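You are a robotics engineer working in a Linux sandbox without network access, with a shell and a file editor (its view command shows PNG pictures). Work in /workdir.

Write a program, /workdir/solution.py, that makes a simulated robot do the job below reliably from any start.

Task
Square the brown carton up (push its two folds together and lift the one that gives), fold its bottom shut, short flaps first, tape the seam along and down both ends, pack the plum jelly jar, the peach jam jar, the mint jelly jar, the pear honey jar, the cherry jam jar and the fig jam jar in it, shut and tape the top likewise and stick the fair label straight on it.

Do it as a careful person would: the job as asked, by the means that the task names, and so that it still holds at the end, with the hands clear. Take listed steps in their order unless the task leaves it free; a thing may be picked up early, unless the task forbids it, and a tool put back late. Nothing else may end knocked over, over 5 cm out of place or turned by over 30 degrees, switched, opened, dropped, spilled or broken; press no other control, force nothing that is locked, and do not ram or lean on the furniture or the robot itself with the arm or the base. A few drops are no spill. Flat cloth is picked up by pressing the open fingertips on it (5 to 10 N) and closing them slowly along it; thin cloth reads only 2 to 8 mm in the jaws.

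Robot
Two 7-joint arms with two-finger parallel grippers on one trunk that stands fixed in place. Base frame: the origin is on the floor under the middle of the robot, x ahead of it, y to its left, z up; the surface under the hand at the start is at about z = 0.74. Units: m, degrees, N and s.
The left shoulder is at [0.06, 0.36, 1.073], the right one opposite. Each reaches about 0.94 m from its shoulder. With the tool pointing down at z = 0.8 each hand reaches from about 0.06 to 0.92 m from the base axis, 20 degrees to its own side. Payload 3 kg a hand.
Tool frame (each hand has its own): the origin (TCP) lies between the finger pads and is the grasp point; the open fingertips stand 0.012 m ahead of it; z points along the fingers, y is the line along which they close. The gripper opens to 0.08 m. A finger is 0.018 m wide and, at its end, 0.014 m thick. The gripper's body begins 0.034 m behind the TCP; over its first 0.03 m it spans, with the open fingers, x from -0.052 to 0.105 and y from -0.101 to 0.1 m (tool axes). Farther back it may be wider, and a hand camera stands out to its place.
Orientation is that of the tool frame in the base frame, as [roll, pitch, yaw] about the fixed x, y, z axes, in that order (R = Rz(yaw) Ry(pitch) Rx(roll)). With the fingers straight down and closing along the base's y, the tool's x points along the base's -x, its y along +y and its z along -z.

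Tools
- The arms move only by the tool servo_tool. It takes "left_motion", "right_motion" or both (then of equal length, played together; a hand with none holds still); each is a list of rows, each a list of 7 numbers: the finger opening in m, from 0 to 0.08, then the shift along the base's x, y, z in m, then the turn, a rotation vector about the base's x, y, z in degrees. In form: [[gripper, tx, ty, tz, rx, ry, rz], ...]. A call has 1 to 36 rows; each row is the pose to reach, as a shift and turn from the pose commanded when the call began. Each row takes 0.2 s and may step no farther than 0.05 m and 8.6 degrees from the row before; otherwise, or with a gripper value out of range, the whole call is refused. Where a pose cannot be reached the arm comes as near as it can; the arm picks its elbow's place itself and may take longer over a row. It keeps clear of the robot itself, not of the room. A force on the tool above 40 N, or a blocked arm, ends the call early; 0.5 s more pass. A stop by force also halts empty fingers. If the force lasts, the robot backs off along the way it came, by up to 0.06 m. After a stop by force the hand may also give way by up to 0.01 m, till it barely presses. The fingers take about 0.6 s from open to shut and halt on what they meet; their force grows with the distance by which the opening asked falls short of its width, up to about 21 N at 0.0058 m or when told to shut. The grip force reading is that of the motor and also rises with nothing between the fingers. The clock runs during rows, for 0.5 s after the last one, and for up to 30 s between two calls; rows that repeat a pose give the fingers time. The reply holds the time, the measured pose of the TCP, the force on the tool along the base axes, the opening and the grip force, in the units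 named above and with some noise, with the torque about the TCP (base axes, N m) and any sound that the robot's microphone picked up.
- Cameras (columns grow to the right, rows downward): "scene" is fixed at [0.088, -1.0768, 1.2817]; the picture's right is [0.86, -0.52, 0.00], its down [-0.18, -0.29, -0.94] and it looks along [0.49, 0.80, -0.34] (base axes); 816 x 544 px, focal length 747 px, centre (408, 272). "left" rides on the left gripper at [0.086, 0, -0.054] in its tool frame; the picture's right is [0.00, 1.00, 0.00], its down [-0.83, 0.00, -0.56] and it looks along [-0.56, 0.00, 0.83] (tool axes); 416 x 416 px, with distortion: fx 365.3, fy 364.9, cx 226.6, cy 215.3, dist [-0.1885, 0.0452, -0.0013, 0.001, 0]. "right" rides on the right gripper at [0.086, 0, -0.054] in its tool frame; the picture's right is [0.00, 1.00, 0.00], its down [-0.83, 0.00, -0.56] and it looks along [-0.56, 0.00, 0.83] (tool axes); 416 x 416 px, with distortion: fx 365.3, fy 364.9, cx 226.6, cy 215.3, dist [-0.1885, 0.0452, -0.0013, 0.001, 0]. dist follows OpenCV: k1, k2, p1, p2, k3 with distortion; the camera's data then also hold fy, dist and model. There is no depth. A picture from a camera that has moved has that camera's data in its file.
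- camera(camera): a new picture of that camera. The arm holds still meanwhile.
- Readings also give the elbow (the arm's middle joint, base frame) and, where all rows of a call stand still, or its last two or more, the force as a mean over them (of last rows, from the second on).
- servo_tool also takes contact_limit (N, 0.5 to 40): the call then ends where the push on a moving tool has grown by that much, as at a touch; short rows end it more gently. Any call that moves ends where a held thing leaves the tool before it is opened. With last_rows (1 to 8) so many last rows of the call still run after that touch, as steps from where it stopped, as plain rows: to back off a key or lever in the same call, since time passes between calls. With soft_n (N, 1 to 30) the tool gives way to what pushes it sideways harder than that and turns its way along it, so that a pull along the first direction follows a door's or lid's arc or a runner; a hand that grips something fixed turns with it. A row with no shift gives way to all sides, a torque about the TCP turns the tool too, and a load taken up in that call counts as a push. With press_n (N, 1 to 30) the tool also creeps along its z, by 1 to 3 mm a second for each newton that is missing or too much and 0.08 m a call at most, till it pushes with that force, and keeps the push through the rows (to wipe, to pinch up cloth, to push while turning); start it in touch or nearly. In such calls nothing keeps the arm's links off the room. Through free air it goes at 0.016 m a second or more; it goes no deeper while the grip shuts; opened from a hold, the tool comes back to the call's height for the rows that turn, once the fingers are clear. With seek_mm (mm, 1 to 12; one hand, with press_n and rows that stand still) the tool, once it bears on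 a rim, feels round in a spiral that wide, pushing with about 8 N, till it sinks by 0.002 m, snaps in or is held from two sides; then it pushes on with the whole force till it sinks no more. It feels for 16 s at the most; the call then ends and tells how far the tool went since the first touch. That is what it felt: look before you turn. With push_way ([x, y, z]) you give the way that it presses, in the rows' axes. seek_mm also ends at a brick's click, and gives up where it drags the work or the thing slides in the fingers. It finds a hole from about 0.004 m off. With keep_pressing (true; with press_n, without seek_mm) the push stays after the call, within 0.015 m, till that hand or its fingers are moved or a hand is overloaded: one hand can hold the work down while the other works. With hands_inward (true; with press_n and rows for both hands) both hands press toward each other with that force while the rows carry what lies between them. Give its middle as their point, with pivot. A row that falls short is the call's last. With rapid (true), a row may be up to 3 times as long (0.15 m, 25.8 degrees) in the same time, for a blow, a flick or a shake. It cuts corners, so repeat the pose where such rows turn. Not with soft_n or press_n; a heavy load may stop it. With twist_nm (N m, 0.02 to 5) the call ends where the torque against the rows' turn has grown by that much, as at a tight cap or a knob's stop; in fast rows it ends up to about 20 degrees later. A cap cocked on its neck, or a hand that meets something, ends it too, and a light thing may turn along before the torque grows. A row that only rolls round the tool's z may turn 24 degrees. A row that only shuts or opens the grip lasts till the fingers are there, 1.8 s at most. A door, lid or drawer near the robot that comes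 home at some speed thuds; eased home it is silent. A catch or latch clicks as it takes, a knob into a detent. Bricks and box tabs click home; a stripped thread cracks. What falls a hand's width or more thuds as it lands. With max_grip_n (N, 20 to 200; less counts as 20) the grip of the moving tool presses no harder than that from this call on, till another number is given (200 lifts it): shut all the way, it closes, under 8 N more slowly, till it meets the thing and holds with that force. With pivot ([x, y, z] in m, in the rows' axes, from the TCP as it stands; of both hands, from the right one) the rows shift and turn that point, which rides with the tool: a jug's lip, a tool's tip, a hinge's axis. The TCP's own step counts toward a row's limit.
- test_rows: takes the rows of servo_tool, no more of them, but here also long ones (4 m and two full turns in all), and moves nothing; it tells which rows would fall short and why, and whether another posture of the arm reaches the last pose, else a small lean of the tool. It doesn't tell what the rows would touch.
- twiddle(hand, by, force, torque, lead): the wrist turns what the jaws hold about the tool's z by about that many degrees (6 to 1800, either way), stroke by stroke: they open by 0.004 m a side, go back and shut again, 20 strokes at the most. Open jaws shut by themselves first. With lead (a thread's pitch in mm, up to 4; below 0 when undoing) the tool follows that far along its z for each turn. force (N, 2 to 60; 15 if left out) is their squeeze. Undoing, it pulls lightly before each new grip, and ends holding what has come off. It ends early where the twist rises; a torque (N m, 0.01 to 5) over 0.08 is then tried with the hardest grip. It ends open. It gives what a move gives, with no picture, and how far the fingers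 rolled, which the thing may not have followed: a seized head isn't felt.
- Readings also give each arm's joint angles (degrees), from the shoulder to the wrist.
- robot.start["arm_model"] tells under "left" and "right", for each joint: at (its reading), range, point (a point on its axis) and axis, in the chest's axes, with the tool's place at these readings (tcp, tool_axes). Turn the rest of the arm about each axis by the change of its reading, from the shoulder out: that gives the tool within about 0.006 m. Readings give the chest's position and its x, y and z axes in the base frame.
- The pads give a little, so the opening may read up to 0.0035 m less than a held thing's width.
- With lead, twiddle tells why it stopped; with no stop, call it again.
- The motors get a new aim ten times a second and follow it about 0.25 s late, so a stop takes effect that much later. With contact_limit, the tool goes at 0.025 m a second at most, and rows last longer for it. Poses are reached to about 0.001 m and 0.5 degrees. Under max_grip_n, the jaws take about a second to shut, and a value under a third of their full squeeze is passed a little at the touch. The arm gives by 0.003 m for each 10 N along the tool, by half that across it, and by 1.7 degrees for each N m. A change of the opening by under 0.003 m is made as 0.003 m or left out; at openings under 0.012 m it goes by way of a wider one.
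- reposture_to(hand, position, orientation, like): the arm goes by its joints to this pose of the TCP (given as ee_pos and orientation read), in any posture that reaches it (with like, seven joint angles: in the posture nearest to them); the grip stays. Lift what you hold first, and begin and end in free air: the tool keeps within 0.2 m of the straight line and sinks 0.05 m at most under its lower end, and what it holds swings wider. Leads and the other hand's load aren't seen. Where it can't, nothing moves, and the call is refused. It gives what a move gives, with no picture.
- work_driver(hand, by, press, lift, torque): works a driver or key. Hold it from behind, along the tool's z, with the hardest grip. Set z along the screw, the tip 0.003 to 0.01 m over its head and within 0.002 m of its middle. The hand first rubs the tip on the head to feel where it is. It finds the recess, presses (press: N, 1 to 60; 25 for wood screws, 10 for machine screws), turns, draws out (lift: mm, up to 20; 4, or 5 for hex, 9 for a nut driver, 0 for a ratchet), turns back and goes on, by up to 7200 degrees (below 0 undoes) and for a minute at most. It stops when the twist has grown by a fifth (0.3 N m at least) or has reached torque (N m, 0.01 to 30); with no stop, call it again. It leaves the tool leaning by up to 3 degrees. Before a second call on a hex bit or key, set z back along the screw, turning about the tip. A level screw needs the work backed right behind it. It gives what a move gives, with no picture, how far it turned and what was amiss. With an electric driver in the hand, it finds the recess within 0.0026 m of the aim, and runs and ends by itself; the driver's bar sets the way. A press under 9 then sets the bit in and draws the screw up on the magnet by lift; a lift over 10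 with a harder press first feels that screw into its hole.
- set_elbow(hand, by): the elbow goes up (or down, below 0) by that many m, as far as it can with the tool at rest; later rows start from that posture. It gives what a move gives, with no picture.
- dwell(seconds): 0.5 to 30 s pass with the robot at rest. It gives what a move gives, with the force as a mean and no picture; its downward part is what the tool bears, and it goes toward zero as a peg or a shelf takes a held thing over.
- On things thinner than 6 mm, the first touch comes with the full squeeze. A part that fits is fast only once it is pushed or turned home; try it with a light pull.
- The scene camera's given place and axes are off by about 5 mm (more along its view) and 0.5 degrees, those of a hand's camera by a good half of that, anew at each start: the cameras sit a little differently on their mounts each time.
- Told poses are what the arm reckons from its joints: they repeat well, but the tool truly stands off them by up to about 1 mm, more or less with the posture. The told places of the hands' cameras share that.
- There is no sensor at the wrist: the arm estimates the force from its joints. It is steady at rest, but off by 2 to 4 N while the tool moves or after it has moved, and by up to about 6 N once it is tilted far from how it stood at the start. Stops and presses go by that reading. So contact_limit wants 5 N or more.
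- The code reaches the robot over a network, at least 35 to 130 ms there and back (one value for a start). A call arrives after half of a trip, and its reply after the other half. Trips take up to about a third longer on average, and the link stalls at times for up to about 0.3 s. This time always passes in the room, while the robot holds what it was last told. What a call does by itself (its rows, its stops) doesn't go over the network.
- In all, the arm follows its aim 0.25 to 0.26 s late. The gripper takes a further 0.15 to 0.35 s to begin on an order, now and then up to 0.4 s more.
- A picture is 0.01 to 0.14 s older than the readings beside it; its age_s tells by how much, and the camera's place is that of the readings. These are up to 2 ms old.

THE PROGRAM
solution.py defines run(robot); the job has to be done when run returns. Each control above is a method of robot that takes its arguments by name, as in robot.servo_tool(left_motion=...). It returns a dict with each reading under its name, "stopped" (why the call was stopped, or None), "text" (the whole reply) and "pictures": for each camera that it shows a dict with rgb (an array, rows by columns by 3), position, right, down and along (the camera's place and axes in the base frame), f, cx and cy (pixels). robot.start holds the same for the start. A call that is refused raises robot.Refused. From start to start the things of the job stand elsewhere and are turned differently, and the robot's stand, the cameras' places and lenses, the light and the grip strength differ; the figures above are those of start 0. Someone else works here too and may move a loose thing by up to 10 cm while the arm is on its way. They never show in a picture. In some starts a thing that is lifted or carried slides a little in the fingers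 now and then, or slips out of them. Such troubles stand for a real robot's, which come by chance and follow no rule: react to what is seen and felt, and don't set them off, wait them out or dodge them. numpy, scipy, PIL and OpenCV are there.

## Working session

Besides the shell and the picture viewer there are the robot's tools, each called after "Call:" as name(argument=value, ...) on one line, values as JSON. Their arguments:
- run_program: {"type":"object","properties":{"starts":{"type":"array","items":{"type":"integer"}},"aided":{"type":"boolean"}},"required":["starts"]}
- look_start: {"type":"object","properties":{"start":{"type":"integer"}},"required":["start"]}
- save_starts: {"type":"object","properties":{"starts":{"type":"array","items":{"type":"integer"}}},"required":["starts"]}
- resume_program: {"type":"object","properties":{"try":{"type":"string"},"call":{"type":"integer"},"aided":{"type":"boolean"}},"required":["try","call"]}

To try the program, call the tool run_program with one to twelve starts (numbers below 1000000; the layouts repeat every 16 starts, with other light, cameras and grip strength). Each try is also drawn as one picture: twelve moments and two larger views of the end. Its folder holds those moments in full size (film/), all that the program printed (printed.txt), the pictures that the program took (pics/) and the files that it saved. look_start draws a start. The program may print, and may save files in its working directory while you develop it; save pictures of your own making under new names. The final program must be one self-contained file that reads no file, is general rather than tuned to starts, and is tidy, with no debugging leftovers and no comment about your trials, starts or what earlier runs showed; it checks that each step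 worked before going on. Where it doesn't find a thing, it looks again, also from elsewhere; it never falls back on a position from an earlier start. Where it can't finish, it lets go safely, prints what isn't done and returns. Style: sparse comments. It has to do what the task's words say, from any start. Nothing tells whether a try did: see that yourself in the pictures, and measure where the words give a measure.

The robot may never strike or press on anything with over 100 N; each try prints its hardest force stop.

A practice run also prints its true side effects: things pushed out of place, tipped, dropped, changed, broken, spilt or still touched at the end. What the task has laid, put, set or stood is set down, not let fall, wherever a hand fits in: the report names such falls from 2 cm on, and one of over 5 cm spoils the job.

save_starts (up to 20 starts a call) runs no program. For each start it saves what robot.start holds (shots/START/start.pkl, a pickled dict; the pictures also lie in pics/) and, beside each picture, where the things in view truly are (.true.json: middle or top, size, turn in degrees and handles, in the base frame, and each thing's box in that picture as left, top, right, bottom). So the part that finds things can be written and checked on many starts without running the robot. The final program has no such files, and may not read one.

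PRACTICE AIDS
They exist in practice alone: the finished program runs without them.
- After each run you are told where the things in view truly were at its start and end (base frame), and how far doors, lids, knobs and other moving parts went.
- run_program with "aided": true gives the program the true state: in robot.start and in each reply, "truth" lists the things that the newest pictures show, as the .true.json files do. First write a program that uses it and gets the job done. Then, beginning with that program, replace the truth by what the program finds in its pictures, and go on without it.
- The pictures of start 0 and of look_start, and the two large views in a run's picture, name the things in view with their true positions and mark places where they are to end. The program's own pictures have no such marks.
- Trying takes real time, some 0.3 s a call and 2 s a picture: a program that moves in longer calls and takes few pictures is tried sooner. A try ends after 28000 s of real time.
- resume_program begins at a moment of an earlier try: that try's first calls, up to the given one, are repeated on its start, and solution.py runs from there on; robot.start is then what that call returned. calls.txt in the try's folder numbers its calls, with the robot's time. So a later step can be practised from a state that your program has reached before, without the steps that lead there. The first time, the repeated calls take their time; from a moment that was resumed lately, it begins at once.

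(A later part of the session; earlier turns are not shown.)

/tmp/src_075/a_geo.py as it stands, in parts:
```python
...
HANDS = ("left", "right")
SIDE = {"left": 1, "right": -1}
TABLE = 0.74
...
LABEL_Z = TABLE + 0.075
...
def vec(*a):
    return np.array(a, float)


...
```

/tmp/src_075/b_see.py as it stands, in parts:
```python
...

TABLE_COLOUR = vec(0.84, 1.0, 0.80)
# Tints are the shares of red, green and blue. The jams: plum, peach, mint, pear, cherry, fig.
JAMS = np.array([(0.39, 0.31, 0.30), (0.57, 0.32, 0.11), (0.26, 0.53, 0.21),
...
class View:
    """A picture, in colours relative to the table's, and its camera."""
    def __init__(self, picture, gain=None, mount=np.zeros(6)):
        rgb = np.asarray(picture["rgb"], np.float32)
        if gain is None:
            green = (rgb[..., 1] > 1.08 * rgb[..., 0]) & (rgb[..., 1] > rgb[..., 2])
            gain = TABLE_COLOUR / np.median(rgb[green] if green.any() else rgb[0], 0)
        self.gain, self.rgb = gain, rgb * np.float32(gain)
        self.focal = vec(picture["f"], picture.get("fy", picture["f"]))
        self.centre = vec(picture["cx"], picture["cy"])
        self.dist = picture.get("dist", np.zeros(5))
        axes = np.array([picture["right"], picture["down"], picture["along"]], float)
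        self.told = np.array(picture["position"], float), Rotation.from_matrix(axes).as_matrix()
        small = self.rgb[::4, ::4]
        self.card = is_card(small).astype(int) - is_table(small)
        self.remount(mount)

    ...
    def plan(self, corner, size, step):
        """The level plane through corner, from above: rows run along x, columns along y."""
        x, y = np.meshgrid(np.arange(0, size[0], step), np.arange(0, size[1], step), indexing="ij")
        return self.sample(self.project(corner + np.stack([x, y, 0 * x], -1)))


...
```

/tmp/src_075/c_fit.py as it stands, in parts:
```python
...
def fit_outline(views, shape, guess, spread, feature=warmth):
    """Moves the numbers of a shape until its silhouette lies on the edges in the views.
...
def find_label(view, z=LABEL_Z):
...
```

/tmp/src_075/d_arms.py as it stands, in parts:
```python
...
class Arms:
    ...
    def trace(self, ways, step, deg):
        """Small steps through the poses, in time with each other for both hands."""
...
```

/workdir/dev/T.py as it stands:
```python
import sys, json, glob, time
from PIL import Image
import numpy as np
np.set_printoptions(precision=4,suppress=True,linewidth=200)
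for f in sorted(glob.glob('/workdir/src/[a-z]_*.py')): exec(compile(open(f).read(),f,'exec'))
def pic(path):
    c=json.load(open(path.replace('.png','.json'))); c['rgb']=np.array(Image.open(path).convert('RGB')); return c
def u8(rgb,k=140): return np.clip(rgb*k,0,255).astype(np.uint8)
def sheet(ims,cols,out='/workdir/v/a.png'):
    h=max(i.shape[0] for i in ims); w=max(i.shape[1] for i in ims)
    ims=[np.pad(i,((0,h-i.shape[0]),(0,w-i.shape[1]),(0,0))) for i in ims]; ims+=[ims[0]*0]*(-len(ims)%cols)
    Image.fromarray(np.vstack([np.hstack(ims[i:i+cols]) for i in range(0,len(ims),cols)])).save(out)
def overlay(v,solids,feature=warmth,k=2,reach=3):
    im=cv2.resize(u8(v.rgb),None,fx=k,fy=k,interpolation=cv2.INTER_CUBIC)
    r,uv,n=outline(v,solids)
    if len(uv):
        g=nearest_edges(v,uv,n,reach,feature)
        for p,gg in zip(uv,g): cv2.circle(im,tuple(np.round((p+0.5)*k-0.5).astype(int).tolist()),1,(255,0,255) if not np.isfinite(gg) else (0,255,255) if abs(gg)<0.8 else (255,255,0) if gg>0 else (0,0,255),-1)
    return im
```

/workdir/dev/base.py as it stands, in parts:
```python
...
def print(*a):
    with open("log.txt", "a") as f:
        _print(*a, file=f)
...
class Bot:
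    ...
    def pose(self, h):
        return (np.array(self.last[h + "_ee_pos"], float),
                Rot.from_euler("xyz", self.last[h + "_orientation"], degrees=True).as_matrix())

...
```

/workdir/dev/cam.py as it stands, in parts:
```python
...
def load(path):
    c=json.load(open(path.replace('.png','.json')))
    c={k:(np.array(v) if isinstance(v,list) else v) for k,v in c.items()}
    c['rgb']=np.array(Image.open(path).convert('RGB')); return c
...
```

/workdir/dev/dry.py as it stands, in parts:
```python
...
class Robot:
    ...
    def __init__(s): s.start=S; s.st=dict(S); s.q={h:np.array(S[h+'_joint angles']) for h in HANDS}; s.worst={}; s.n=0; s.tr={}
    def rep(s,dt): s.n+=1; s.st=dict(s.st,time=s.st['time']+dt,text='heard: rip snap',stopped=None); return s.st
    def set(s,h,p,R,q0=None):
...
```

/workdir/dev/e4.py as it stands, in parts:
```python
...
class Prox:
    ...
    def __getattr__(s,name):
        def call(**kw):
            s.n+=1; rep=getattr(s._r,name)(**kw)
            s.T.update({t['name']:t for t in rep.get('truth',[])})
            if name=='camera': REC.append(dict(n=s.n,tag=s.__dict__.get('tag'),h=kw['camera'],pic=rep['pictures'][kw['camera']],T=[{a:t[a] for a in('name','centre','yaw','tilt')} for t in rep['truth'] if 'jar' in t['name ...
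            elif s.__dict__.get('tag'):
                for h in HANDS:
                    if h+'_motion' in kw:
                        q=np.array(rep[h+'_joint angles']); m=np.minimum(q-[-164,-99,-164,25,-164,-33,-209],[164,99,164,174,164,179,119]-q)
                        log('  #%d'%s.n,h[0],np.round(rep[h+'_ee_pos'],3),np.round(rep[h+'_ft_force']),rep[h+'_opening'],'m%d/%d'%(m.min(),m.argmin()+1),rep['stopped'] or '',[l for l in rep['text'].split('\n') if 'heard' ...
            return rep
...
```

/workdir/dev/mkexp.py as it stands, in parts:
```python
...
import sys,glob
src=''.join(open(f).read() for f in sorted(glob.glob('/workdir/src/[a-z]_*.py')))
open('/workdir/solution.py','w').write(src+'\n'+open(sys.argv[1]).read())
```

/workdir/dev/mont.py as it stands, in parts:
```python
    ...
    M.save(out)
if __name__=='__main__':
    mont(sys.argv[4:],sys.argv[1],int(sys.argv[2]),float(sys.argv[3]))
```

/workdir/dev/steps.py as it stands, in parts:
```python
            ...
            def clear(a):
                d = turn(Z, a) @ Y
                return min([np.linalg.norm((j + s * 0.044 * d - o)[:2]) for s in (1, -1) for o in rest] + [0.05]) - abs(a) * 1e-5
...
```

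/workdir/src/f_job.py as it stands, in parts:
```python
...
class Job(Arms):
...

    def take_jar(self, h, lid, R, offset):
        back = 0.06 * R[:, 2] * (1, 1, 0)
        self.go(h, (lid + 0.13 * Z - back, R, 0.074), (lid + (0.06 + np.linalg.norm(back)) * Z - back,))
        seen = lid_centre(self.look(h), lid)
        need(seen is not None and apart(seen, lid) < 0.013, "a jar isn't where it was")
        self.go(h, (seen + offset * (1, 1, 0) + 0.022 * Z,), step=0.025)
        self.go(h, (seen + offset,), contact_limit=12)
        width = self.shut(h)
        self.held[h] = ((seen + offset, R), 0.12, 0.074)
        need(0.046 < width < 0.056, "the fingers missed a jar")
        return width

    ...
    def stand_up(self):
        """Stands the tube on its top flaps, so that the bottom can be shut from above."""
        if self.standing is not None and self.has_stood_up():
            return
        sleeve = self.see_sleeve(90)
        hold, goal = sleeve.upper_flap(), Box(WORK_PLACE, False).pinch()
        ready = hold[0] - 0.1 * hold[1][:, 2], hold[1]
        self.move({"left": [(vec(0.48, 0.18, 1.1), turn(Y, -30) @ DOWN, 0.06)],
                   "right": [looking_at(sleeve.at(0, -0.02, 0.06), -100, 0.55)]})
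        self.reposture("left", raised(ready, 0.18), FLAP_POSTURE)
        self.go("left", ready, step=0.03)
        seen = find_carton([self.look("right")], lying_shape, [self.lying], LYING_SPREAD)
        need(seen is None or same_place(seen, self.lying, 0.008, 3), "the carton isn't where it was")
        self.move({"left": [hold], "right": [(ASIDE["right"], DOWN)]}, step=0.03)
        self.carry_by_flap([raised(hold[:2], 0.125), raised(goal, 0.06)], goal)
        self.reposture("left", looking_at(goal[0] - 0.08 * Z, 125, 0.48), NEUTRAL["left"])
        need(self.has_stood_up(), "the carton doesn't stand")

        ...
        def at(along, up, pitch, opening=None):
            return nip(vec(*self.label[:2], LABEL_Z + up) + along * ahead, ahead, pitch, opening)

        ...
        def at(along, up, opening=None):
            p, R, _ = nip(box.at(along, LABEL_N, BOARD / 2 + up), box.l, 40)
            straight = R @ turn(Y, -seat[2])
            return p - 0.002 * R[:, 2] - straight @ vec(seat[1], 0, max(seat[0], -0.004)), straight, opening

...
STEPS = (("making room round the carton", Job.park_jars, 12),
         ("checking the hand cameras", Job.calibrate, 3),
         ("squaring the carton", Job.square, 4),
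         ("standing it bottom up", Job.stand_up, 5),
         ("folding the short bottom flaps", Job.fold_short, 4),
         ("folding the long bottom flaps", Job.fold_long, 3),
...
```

View /workdir/v/a.png

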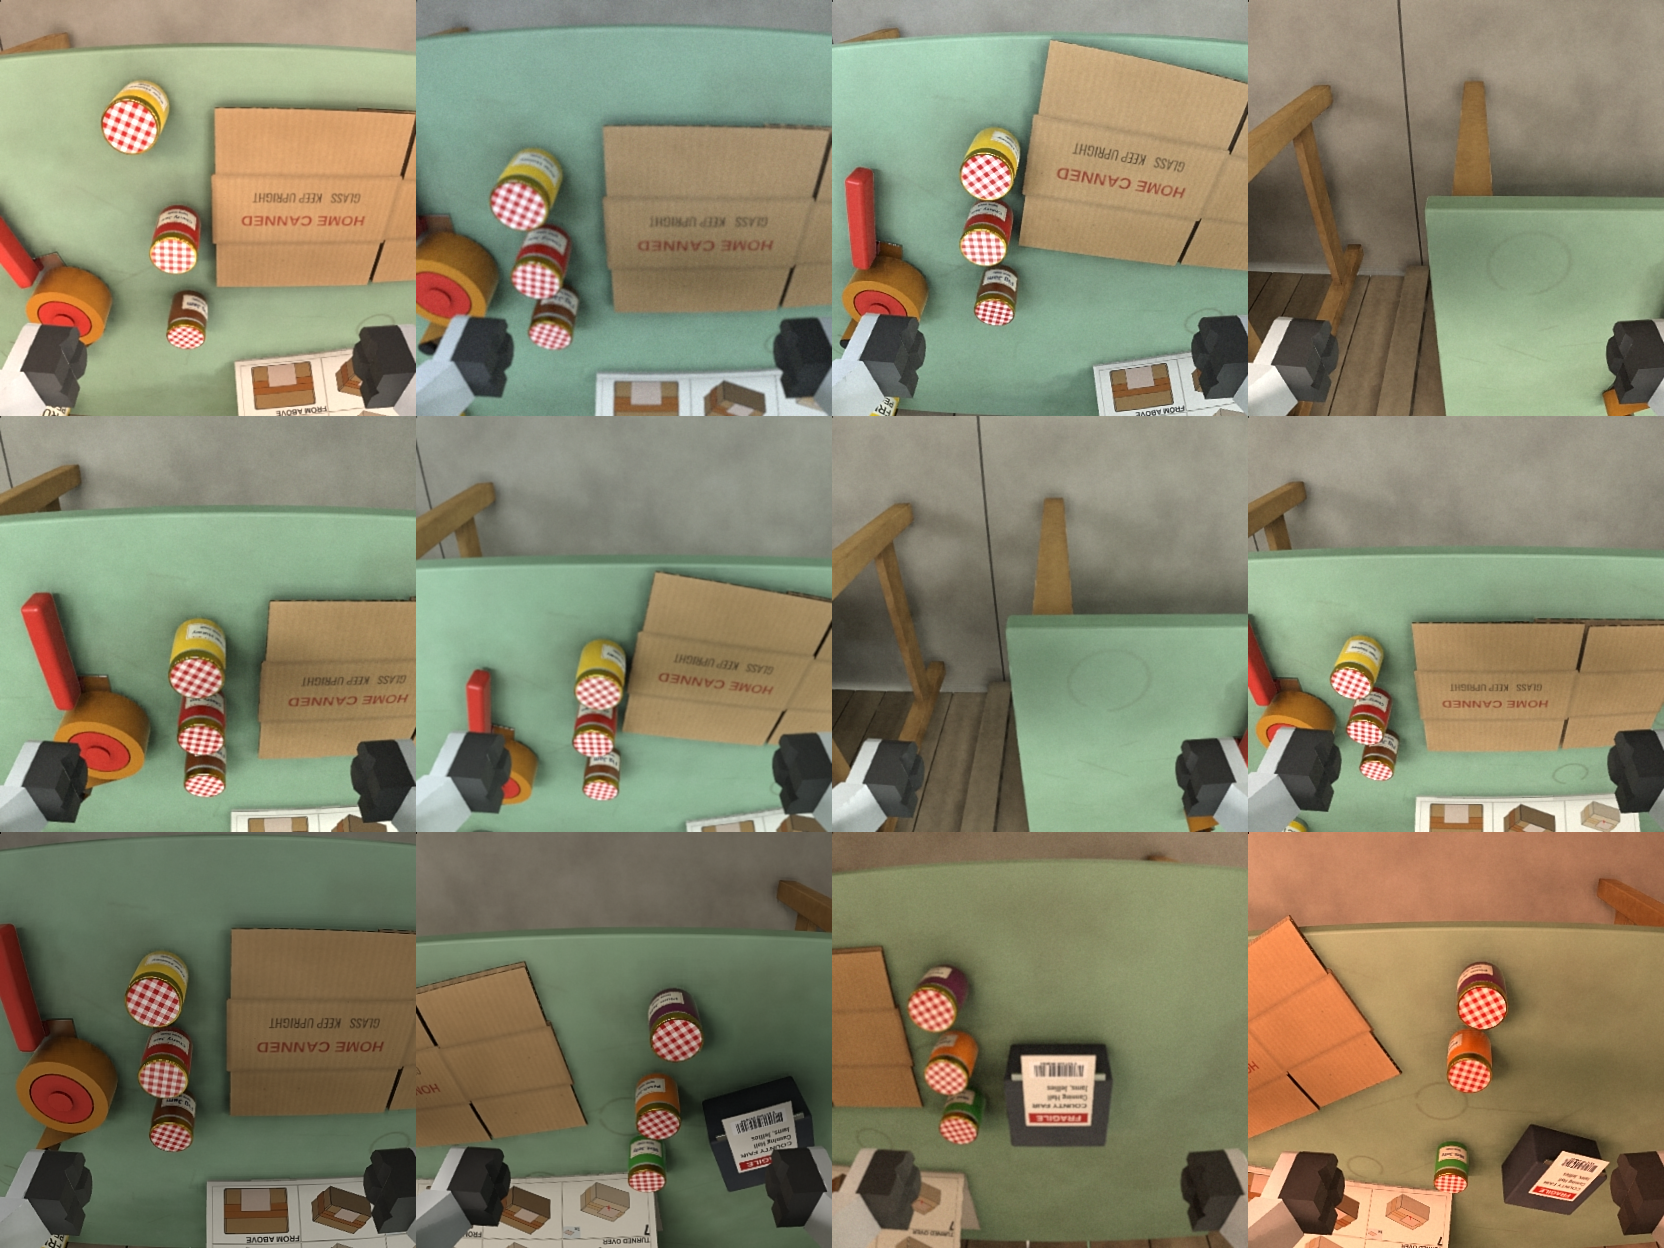

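```bash
cd /workdir; cat > /tmp/t4.py <<'E'
exec(open('/workdir/dev/T.py').read())
# table colour from geometry: median of table-plane patch in front of the camera
rows=[]
for d in sorted(glob.glob('shots/2???')):
    for h in HANDS:
        p=pic(d+'/pics/000_%s.png'%h); v=View(p,np.ones(3))
        pl=v.plan(vec(0.57,-0.78,TABLE),(0.33,1.36),0.005).reshape(-1,3); pl=pl[pl.sum(1)>0]
        if len(pl)<200: print(d,h,'little',len(pl)); continue
        q=pl[:,1]/pl[:,0].clip(1)
        top=np.percentile(q,85)
        m=np.median(pl[np.abs(q/top-1)<0.08],0)
        old=TABLE_COLOUR/View(p).gain
        rows.append((d[6:],h,m,old,np.abs(m/old-1).max()))
rows.sort(key=lambda r:-r[4])
for r in rows[:10]: print(*r)
M=np.array([r[2] for r in rows]); 
print(np.percentile(M[:,0]/M[:,1],[0,1,5,25,50,75,95,99,100])); print(np.percentile(M[:,2]/M[:,1],[0,1,5,25,50,75,95,99,100]))
for r in sorted(rows,key=lambda r:-r[2][0]/r[2][1])[:10]: print(r[0],r[1],r[2], (255*TABLE_COLOUR/r[2]).round(2))
print()
for r in sorted(rows,key=lambda r:r[2][0]/r[2][1])[:6]: print(r[0],r[1],r[2], (255*TABLE_COLOUR/r[2]).round(2))
E
python /tmp/t4.py
```

```text
2085 left [146.6045 123.0127  80.25  ] [ 76.  101.5  31. ] 1.588709677419355
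2042 left [127.7939 132.3638  95.624 ] [87. 94. 64.] 0.4941253662109375
2080 left [122.1602 146.0527 112.3828] [117. 139.  94.] 0.19556183510638303
2063 left [106.9263 131.4775 105.6758] [123. 149. 120.] 0.13068073551829273
2007 left [116.     137.3066 102.8438] [131. 151. 114.] 0.1145038167938931
2118 left [ 88.293  109.0273  87.9561] [ 98. 119.  96.] 0.09905133928571419
2061 left [100.4668 120.6377  95.4355] [111. 131. 104.] 0.09489372184684686
2012 right [119.2812 136.9688 109.7441] [128. 149. 121.] 0.09302363119834711
2107 left [130.1523 164.8154 144.4375] [121. 153. 133.] 0.08599624060150379
2077 left [108.0293 131.0664 106.7344] [118. 142. 116.] 0.08449748411016944
[0.7632 0.7759 0.7959 0.8223 0.8391 0.8605 0.8923 0.9331 1.1918]
[0.6524 0.7311 0.7527 0.7813 0.7996 0.8167 0.8485 0.871  0.8883]
2085 left [146.6045 123.0127  80.25  ] [1.46 2.07 2.54]
2042 left [127.7939 132.3638  95.624 ] [1.68 1.93 2.13]
2070 right [130.9688 139.8281 108.6338] [1.64 1.82 1.88]
2039 right [165.4375 178.3398 141.3047] [1.29 1.43 1.44]
2116 right [131.9375 145.     110.0039] [1.62 1.76 1.85]
2073 right [121.6719 133.8418 100.7715] [1.76 1.91 2.02]
2050 right [100.7407 111.0527  86.3594] [2.13 2.3  2.36]
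2097 right [140.8174 155.7324 118.9297] [1.52 1.64 1.72]
2051 right [137.4268 152.5845 114.5405] [1.56 1.67 1.78]
2038 right [116.     129.1562  99.4434] [1.85 1.97 2.05]

2056 left [ 99.9741 130.9995 104.5898] [2.14 1.95 1.95]
2068 left [111.7891 144.5918 122.6836] [1.92 1.76 1.66]
2112 right [105.6504 136.4248 110.4463] [2.03 1.87 1.85]
2111 left [103.9473 133.5615 112.668 ] [2.06 1.91 1.81]
2025 left [ 97.     123.3125  98.0273] [2.21 2.07 2.08]
2107 left [130.1523 164.8154 144.4375] [1.65 1.55 1.41]
```

```bash
cd /workdir && cat > /tmp/t5.py <<'E'
exec(open('/workdir/dev/T.py').read())
ims=[]
for s in (2085,2042,2080):
    ims.append(np.hstack([cv2.resize(pic('shots/%d/pics/000_scene.png'%s)['rgb'],(624,416))]+[pic('shots/%d/pics/000_%s.png'%(s,h))['rgb'] for h in ('right','left')]))
sheet(ims,1)
E
python /tmp/t5.py
```

```text
(no output)
```

View /workdir/v/a.png

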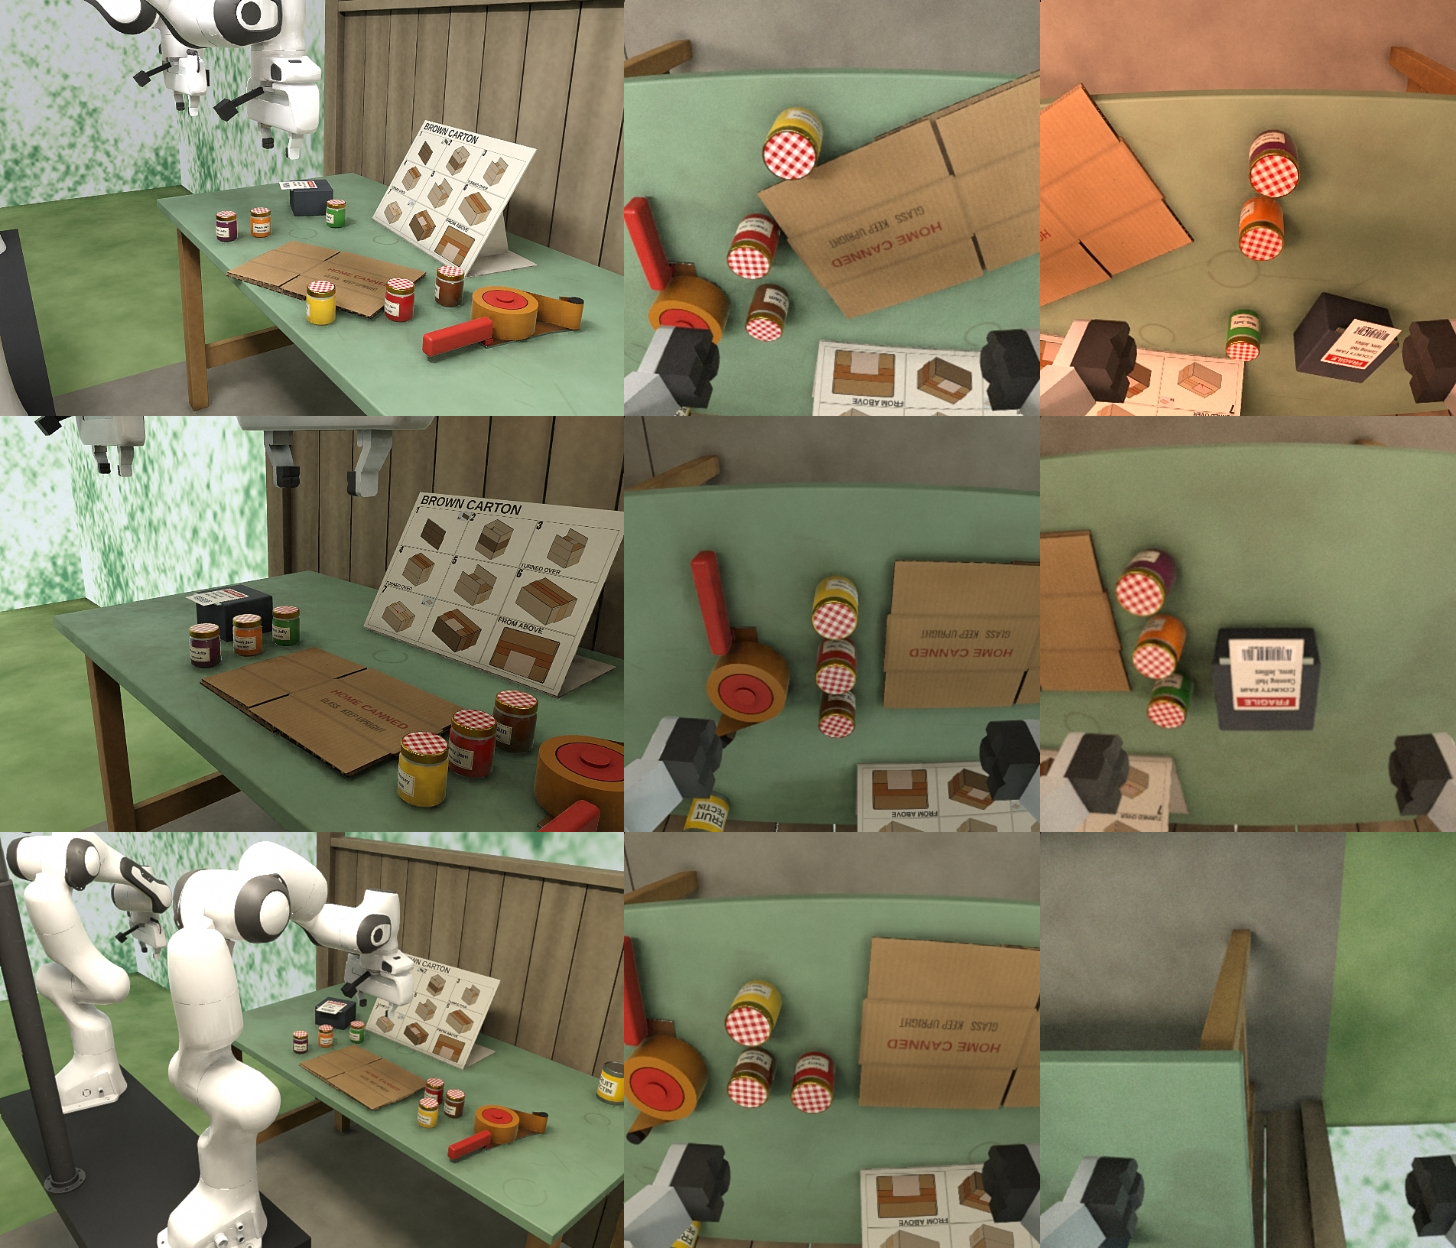

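```bash
cd /workdir && cp -r src /tmp/src_079 && python - <<'E'
import re
p='src/b_see.py'; s=open(p).read()
s=s.replace('''TABLE_COLOUR = vec(0.84, 1.0, 0.80)
''','''TABLE_COLOUR, WHITE = vec(0.84, 1.0, 0.80), vec(1.55, 1.5, 1.4)
''')
s=s.replace('''            green = (rgb[..., 1] > 1.08 * rgb[..., 0]) & (rgb[..., 1] > rgb[..., 2])
            gain = TABLE_COLOUR / np.median(rgb[green] if green.any() else rgb[0], 0)
        self.gain, self.rgb = gain, rgb * np.float32(gain)
''','''            green = (rgb[..., 1] + 1) / (rgb[..., 0] + 1)
            gain = TABLE_COLOUR / np.median(rgb[np.abs(green / np.quantile(green, 0.75) - 1) < 0.08] + 0.1, 0)
        # Overexposed channels are raised to what white would have there.
        blown, rgb = rgb > 247, rgb * gain
        level = np.maximum((rgb / WHITE).max(-1), blown.all(-1))
        self.gain, self.rgb = gain, np.float32(np.where(blown, level[..., None] * WHITE, rgb))
''')
open(p,'w').write(s)
E
cat > /tmp/t6.py <<'E'
exec(open('/workdir/dev/T.py').read())
r=[];W=[]
for d in sorted(glob.glob('runs/07[259]_start*')):
    for h in HANDS:
        p=pic(sorted(glob.glob(d+'/pics/*_%s.png'%h))[1]); rgb=p['rgb'].astype(np.float32)
        green = (rgb[..., 1] > 1.08 * rgb[..., 0]) & (rgb[..., 1] > rgb[..., 2]); old=TABLE_COLOUR/np.median(rgb[green],0)
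        v=View(p); r.append(v.gain/old)
        if h=='left' and (255*old).min()>1.8:
            l=find_label(v); c=v.plan(vec(l[0]-0.03,l[1]-0.03,LABEL_Z),(0.06,0.06),0.001).reshape(-1,3); W.append(np.median(c[c[:,2]>np.quantile(c[:,2],0.6)],0))
print(np.min(r,0),np.max(r,0)); print(np.array(W).round(2), np.mean(W,0))
E
python /tmp/t6.py; grep -n "FIT" runs/079_start150/log.txt | cut -c1-170; ls runs/079_start150/pics | grep png | tr '\n' ' '; sed -n 1,12p runs/079_start150/calls.txt | cut -c1-200; cat runs/079_start150/pics/004_right.json | head -c 900
```

```text
[0.9904 0.9848 0.9883] [1.0086 1.0067 1.0098]
[[1.77 1.74 1.64]
 [1.97 1.9  1.78]
 [1.65 1.64 1.54]
 [1.76 1.72 1.59]
 [1.68 1.67 1.56]
 [1.9  1.86 1.74]
 [1.79 1.75 1.66]
 [1.76 1.73 1.59]
 [1.66 1.64 1.51]
 [1.72 1.69 1.59]
 [1.68 1.65 1.52]
 [1.76 1.72 1.61]
 [1.7  1.62 1.52]
 [1.77 1.72 1.66]
 [1.69 1.66 1.54]] [1.7505 1.7126 1.6031]
3:  FIT@2 [0.7904 0.2876] [17.9] share [0.92] sd [0.7 0.5] [0.7] err [-4.6 -2.4] dyaw -0.1 
5:  FIT@4 [ 0.7508 -0.5246] [-3.8  0.1] share [0.81] sd [0.8 0.4] [0.3 0. ]  
84:  FIT@100 [ 0.736  -0.0148] [-110.4    2.4] share [0.82] sd [0.3 0.2] [0.1 0.2] err [ 1.  -0.8] dyaw -0.4  C[0.735,-0.014,0.742] -110.0/0 bbf:0 btf:0 bw:178 fbf:0 ftf:
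91:  FIT@108 [ 0.7001 -0.0484] [-90.3   1.9] share [0.94] sd [0.2 0.2] [0.1 0.2] err [ 0.1 -0.4] dyaw -0.3  C[0.7,-0.048,0.742] -90.0/0 bbf:0 btf:0 bw:178 fbf:0 ftf:0 lbf
102:  FIT@120 [ 0.6995 -0.0545] [-90.2  23.3] share [0.94, 0.94, 0.94] sd [0.2 0.2] [0.1 0.2] err [0.5 0.5] dyaw -0.2  C[0.699,-0.055,0.742] -90.0/0 bbf:0 btf:0 bw:156 fb
112:  FIT@131 [ 0.6985 -0.0535] [-89.9  92.4] share [0.95, 0.53] sd [0.2 0.3] [0.1 0.2] err [ 0.5 -0.5] dyaw 0.1  C[0.698,-0.053,0.742] -90.0/0 bbf:0 btf:0 bw:88 fbf:-0 f
116:  FIT@135 [ 0.6983 -0.0532] [-89.9  92.1] share [0.9] sd [0.2 0.3] [0.1 0.2] err [ 0.3 -0.2] dyaw 0.1  C[0.698,-0.053,0.742] -90.0/0 bbf:0 btf:0 bw:88 fbf:-0 ftf:0 lb
120:  FIT@139 [ 0.6985 -0.0533] [-89.8  92.5] share [0.88] sd [0.3 0.4] [0.2 0.3] err [ 0.5 -0.3] dyaw 0.2  C[0.698,-0.053,0.742] -90.0/0 bbf:0 btf:0 bw:88 fbf:-0 ftf:0 l
130:  FIT@150 [ 0.6853 -0.0699] [-98.4 113. ] share [0.21] sd [0.6 0.6] [0.5 1.4] err [ 27.3 102.1] dyaw -90.4  C[0.658,-0.172,0.859] -8.0/90 bbf:-2 btf:0 bw:95 fbf:-0 ft
131:  FIT@150 [ 0.7062 -0.115 ] [-120.7   90. ] share [0.24, 0.1, 0.2, 0.19, 0.23] sd [0.5 0.6] [0.3 0.4] err [48.2 57. ] dyaw -112.7  C[0.658,-0.172,0.859] -8.0/90 bbf:-
132:  FIT@150 [ 0.6741 -0.0984] [-8.5 85.8  0.8  0.1 -1.   1.3] share [0.83] sd [0.3 0.3] [0.2 0.3 0.5 0.3 0.5 0.5] err [-0.2  1.1] dyaw -0.5  C[0.658,-0.172,0.859] -8.0/
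136:  FIT@154 [ 0.6729 -0.0984] [-8.3 86.2  0.   1.1 -0.9  0.2] share [0.86, 0.77, 0.74] sd [0.2 0.3] [0.2 0.2 0.4 0.7 0.4 0.4] err [-0.6  0.9] dyaw -0.3  C[0.658,-0.172,
144:  FIT@163 [ 0.6705 -0.097 ] [-10.5  88.3  90.   90.   -1.   -1.3] share [0.89, 0.91, 0.87] sd [0.2 0.3] [0.2 0.2 8.  8.  0.4 0.4] err [-0.1  1.3] dyaw -0.5  C[0.655,-
148:  FIT@167 [ 0.6706 -0.0979] [-10.7  88.4  90.   90.   -0.9  -0.8] share [0.93, 0.57] sd [0.2 0.3] [0.2 0.2 8.  8.  0.4 0.4] err [-0.1  0.5] dyaw -0.7  C[0.655,-0.171,
158:  FIT@178 [ 0.6807 -0.1005] [-8.2 88.3 90.  90.  -1.  -1. ] share [0.93, 0.59] sd [0.2 0.3] [0.2 0.2 8.  8.  0.4 0.4] err [-0.1  0.3] dyaw -0.2  C[0.668,-0.174,0.859]
165:  FIT@186 [ 0.6801 -0.1003] [-8.7 87.6 90.  90.  49.3 49.7] share [0.95, 0.95] sd [0.2 0.2] [0.2 0.2 8.  8.  0.7 0.7] err [-0.3 -0.2] dyaw 0.3  C[0.666,-0.173,0.859] 
169:  FIT@190 [ 0.68   -0.0994] [-8.9 87.8 90.  90.  49.6 50.6] share [0.83, 0.96, 0.96] sd [0.2 0.2] [0.2 0.2 8.  8.  0.7 0.8] err [-0.2  0.7] dyaw 0.1  C[0.666,-0.173,0
177:  FIT@198 [ 0.7532 -0.5233] [-3.4  0.1] share [0.72] sd [0.5 0.2] [0.2 0. ] err [-1.  -1.3] dyaw 0.6 
218:  FIT@232 [ 0.6826 -0.0978] [-7.6 87.7 90.  90.  90.  90. ] share [0.85, 0.84, 0.71] sd [0.2 0.2] [0.2 0.2 8.  8.  8.  8. ] err [-0.3  0.1] dyaw -0.6  C[0.67,-0.171,0
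226:  FIT@242 [ 0.6826 -0.0978] [-7.6 87.7 90.  90.  90.  90. ] share [0.86] sd [0.2 0.2] [0.2 0.2 8.  8.  8.  8. ] err [-0.2 -0. ] dyaw -0.6  C[0.67,-0.171,0.859] -7.0/9
241:  FIT@258 [ 0.6797 -0.1797] [-8.3 92.9 90.  90.  90.  90. ] share [0.87] sd [0.2 0.2] [0.2 0.3 8.  8.  8.  8. ] err [0.8 0.3] dyaw -0.3  C[0.672,-0.254,0.787] 172.0/9
245:  FIT@262 [ 0.6795 -0.1804] [-8.4 92.9  0.4 -0.   1.1  1.9] share [0.95, 0.56, 0.29] sd [0.3 0.2] [0.2 0.2 0.4 0.6 0.4 0.4] err [ 0.4 -0.4] dyaw -0.4  C[0.672,-0.254,
255:  FIT@273 [ 0.6795 -0.0993] [-8.  93.   0.4  0.2 -1.6  2. ] share [0.96, 0.56, 0.29] sd [0.3 0.2] [0.2 0.2 0.4 0.6 0.4 0.4] err [ 0.  -0.4] dyaw -0.0  C[0.673,-0.173,
265:  FIT@284 [ 0.6716 -0.0989] [ -8.3  92.6 -59.5 -62.4 -65.8 -66.4] share [0.8, 0.73, 0.24] sd [0.2 0.3] [0.2 0.3 1.  2.6 0.5 0.5] err [-0.7 -0.8] dyaw -0.3  C[0.665,-0
269:  FIT@288 [ 0.6716 -0.0986] [ -8.2  92.7 -59.  -62.  -65.5 -66.3] share [0.8] sd [0.2 0.3] [0.2 0.3 0.9 2.4 0.5 0.5] err [-0.6 -0.6] dyaw -0.2  C[0.665,-0.172,0.787] 
339:  FIT@371 [ 0.671 -0.099] [ -8.2  92.7 -58.7 -61.7 -65.6 -66.3] share [0.81] sd [0.3 0.2] [0.1 0.3 0.9 2.5 0.5 0.4] err [-1.2  0.1] dyaw -0.2  C[0.665,-0.173,0.787] 1
344:  FIT@376 [ 0.6712 -0.0992] [ -8.2  92.6 -59.5 -63.1 -66.1 -66.4] share [0.81, 0.54, 0.17] sd [0.2 0.3] [0.2 0.3 0.9 2.4 0.5 0.5] err [-1.  -0.1] dyaw -0.2  C[0.665,-
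358:  FIT@391 [ 0.6715 -0.0998] [-8.3 92.5 80.  79.9 38.5 39.5] share [0.95, 0.91, 0.39] sd [0.2 0.2] [0.2 0.2 8.  0.  0.3 0.6] err [-0.9 -0.7] dyaw -0.3  C[0.665,-0.173,
362:  FIT@395 [ 0.6716 -0.0987] [-8.3 92.7 80.  80.  38.7 39.9] share [0.75, 0.79, 0.95] sd [0.2 0.2] [0.2 0.2 8.  0.  0.3 0.7] err [-0.6  0.4] dyaw -0.3  C[0.665,-0.173,
370:  FIT@403 [ 0.7546 -0.5236] [-3.4  0.1] share [0.72] sd [0.5 0.3] [0.2 0. ] err [ 0.4 -1.7] dyaw 0.6 
410:  FIT@436 [ 0.6718 -0.0989] [-8.3 92.8 90.  90.  90.  90. ] share [0.88, 0.89, 0.87] sd [0.2 0.2] [0.2 0.2 8.  8.  8.  8. ] err [-0.3  0.2] dyaw -0.3  C[0.665,-0.173,
418:  FIT@446 [ 0.6719 -0.0988] [-8.3 92.9 90.  90.  90.  90. ] share [0.87] sd [0.2 0.2] [0.2 0.2 8.  8.  8.  8. ] err [-0.1  0.2] dyaw -0.3  C[0.665,-0.173,0.787] 172.0
421:  FIT@449 [0.7956 0.2886] [17.8] share [1.0] sd [0.4 0.3] [0.4] err [ 0.6 -1.4] dyaw -0.2 
432:  FIT@460 [-0.0025  0.0011] [0.  7.6] share [0.89, 0.89, 0.88] sd [0.4 0.5] [0.5 0.5] held [-0.0025  0.0011  0.0189  7.6235]  C[0.665,-0.173,0.787] 172.0/90 bbf:90 bt
442:  FIT@470 [ 0.6775 -0.0651] [-8.2] share [1.0] sd [0.3 0.3] [0.4] err [0.5 0.9] dyaw -0.2 
000_left.png 000_right.png 000_scene.png 002_left.png 004_right.png 006_left.png 008_right.png 011_left.png 024_left.png 038_left.png 052_right.png 066_right.png 080_right.png 095_left.png 096_right.png 098_left.png 099_right.png 102_left.png 103_right.png 105_left.png 106_right.png 108_left.png 109_right.png 112_left.png 113_right.png 120_left.png 121_right.png 129_left.png 130_right.png 144_left.png 145_right.png 158_left.png 159_right.png 162_left.png 163_right.png 168_right.png 179_left.png 180_right.png 184_left.png 185_right.png 194_left.png 195_right.png 198_left.png 199_right.png 210_left.png 211_right.png 219_left.png 220_right.png 223_left.png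 224_right.png 233_right.png 270_left.png 271_right.png 273_left.png 276_right.png 281_left.png 282_right.png 298_left.png 299_right.png 302_left.png 303_right.png 314_left.png 315_right.png 326_left.png 327_right.png 330_left.png 331_right.png 335_left.png 337_right.png 339_left.png 341_right.png 343_left.png 345_right.png 347_left.png 359_left.png 371_left.png 383_right.png 395_right.png 407_right.png 418_left.png 419_right.png 424_left.png 425_right.png 440_left.png 441_right.png 444_left.png 445_right.png 453_right.png 487_left.png 488_right.png 490_left.png 493_right.png 497_left.png 498_right.png 501_left.png 513_right.png 523_right.png 533_right.png 539_right.png 1 1.2 s servo_tool
2 1.3 s camera
3 2.8 s servo_tool
4 2.8 s camera
5 3.8 s servo_tool
6 3.9 s camera
7 4.6 s servo_tool
8 4.8 s camera
9 7.1 s servo_tool
10 7.2 s camera
11 8.2 s servo_tool
12 9.9 s servo_tool
{"position": [0.514, -0.3509, 1.2147], "right": [-0.0009, 1.0, 0.001], "down": [0.8278, 0.0002, 0.5609], "along": [0.5609, 0.0014, -0.8278], "f": 365.3, "cx": 226.6, "cy": 215.3, "fy": 364.9, "dist": [-0.1885, 0.0452, -0.0013, 0.001, 0], "model": "radial", "age_s": 0.102}
```

```bash
cd /workdir && sed -i 's/vec(1.55, 1.5, 1.4)/vec(1.53, 1.5, 1.4)/' src/b_see.py && nproc && for d in runs/07[259]_start*; do n=$(grep -c -i "trouble" $d/printed.txt); [ $n = 0 ] && echo -n "${d#runs/} "; done; cat > dev/replay.py <<'E'
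"""python dev/replay.py SRC 'r,g,b[,blur,noise]' RUN... : replays the pictures of trouble-free runs under another exposure"""
import sys, json, glob, os
os.environ['OMP_NUM_THREADS']=os.environ['OPENBLAS_NUM_THREADS']='1'
from PIL import Image
for f in sorted(glob.glob(sys.argv[1]+'/[a-z]_*.py')): exec(compile(open(f).read(),f,'exec'))
cv2.setNumThreads(1)
np.set_printoptions(precision=3,suppress=True,linewidth=200)
def pic(path):
    c=json.load(open(path.replace('.png','.json'))); c['rgb']=np.array(Image.open(path).convert('RGB')); return c
class Rob:
    class Refused(Exception): pass
    start={h+k:v for h in HANDS for k,v in (('_ee_pos',[0.6,0.3*SIDE[h],1.05]),('_orientation',[180,0,180]),('_opening',0.08))}
class Off(Exception): pass
class Fake(Job):
    def move(s,ways,step=0.045,deg=8,**o):
        for h,p in s.trace(ways,1,180).items(): s.aim[h],s.grip[h]=p[-1][:2],p[-1][2]
        s.heard='rip snap'
    def pose(s,h): return s.aim[h] if hasattr(s,'aim') else Job.pose(s,h)
    def force(s,h): return np.zeros(3)
    def opening(s,h): return 0.022
    def shut(s,h):
        s.grip[h]=0; return {'take_jar':0.051,'carry_by_flap':0.003}.get(sys._getframe(1).f_code.co_name,0.022)
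    def wait(s,t): pass
    def reposture(s,h,pose,like): s.aim[h]=pose[:2]
    def look(s,h):
        eye=s.aim[h][0]+s.aim[h][1]@vec(0.086,0,-0.054); fs=s.files[h]
        for k in range(s.at[h],min(s.at[h]+3,len(fs))):
            if np.linalg.norm(np.array(json.load(open(fs[k][:-3]+'json'))['position'])-eye)<0.02: break
        else: raise Off('%s camera, after %s, in %s'%(h,fs[s.at[h]-1][-13:],sys._getframe(1).f_code.co_name))
        s.at[h]=k+1; p=pic(fs[k]); s.last=fs[k]
        if CEIL:
            if h not in s.g0:
                rgb=p['rgb'].astype(float); s.g0[h]=TABLE_COLOUR/np.median(rgb[(rgb[...,1]>1.08*rgb[...,0])&(rgb[...,1]>rgb[...,2])],0)
            im=p['rgb']*s.g0[h]*255/CEIL[:3]
            if len(CEIL)>3: im=cv2.GaussianBlur(im.clip(0,255),(0,0),CEIL[3])+np.random.default_rng(k).normal(0,CEIL[4],im.shape)
            p['rgb']=im.clip(0,255).round().astype(np.uint8)
        v=View(p,s.gain[h],s.mount[h]); s.gain[h]=v.gain; return v
_bf=best_fit; REC=[]
def best_fit(views,shape,guesses,spread,least,feature=warmth):
    fits=[fit_outline(views,shape,g,spread,feature) for g in guesses]
    n,share,_=max(fits,key=lambda fit:fit[1]+0.06*(fit is fits[0]),default=(None,0,None))
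    if share>=least: REC.append((share-least,JOB.last[-13:-4],n))
    return n if share>=least else None
def one(args):
    global CEIL,JOB
    run_,CEIL=args; REC.clear(); j=JOB=Fake(Rob); j.g0={}
    j.files={h:sorted(glob.glob('runs/%s/pics/*_%s.png'%(run_,h)))[1:] for h in HANDS}; j.at=dict.fromkeys(HANDS,0); res='ok'
    for n,(name,step,_) in enumerate(STEPS):
        try: step(j)
        except (Failed,Off) as e: res='step %d %s: %s'%(n,type(e).__name__,e); break
    return res,list(REC),j.mount
if __name__=='__main__':
    from multiprocessing import Pool
    ceils=[[float(x) for x in c.split(',')] for c in sys.argv[2].split('/')]
    jobs=[(r,c) for r in sys.argv[3:] for c in [None]+ceils]
    with Pool(int(os.environ.get('N',4))) as P:
        for (r,c),(res,rec,m) in zip(jobs,P.imap(one,jobs)):
            if c is None: base={(k,len(n)):n for _,k,n in rec}; m0=m
            d=[(np.abs(n-base[k,len(n)])[:2].max()*1000,abs(n-base[k,len(n)])[2],k) for _,k,n in rec if (k,len(n)) in base]
            print(r,c,res,'| margin',[(round(float(a),2),k) for a,k,_ in sorted(rec,key=lambda t:t[0])[:2]],'| dev %.1f mm %s, %.1f deg'%(max(d)[0],max(d)[2],max(x[1] for x in d)) if d else '',flush=True)
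E
time python dev/replay.py src 1.2,1.26,1.33 079_start150 079_start144
```

```text
2
072_start119 072_start120 072_start121 075_start129 075_start132 075_start137 079_start144 079_start145 079_start150 079_start165 079_start150 None ok | margin [(0.22, '233_right'), (0.22, '453_right')] | dev 0.0 mm 523_right, 0.0 deg
079_start150 [1.2, 1.26, 1.33] step 0 Off: left camera, after /006_left.png, in scan | margin [(0.31, '004_right'), (0.33, '/002_left')] | dev 0.4 mm /002_left, 0.1 deg
079_start144 None ok | margin [(0.11, '/491_left'), (0.14, '/002_left')] | dev 0.0 mm 513_right, 0.0 deg
079_start144 [1.2, 1.26, 1.33] step 0 Off: left camera, after /006_left.png, in scan | margin [(0.15, '/002_left'), (0.29, '004_right')] | dev 0.3 mm /002_left, 0.0 deg
real	0m20.658s
user	0m37.253s
sys	0m1.639s
```

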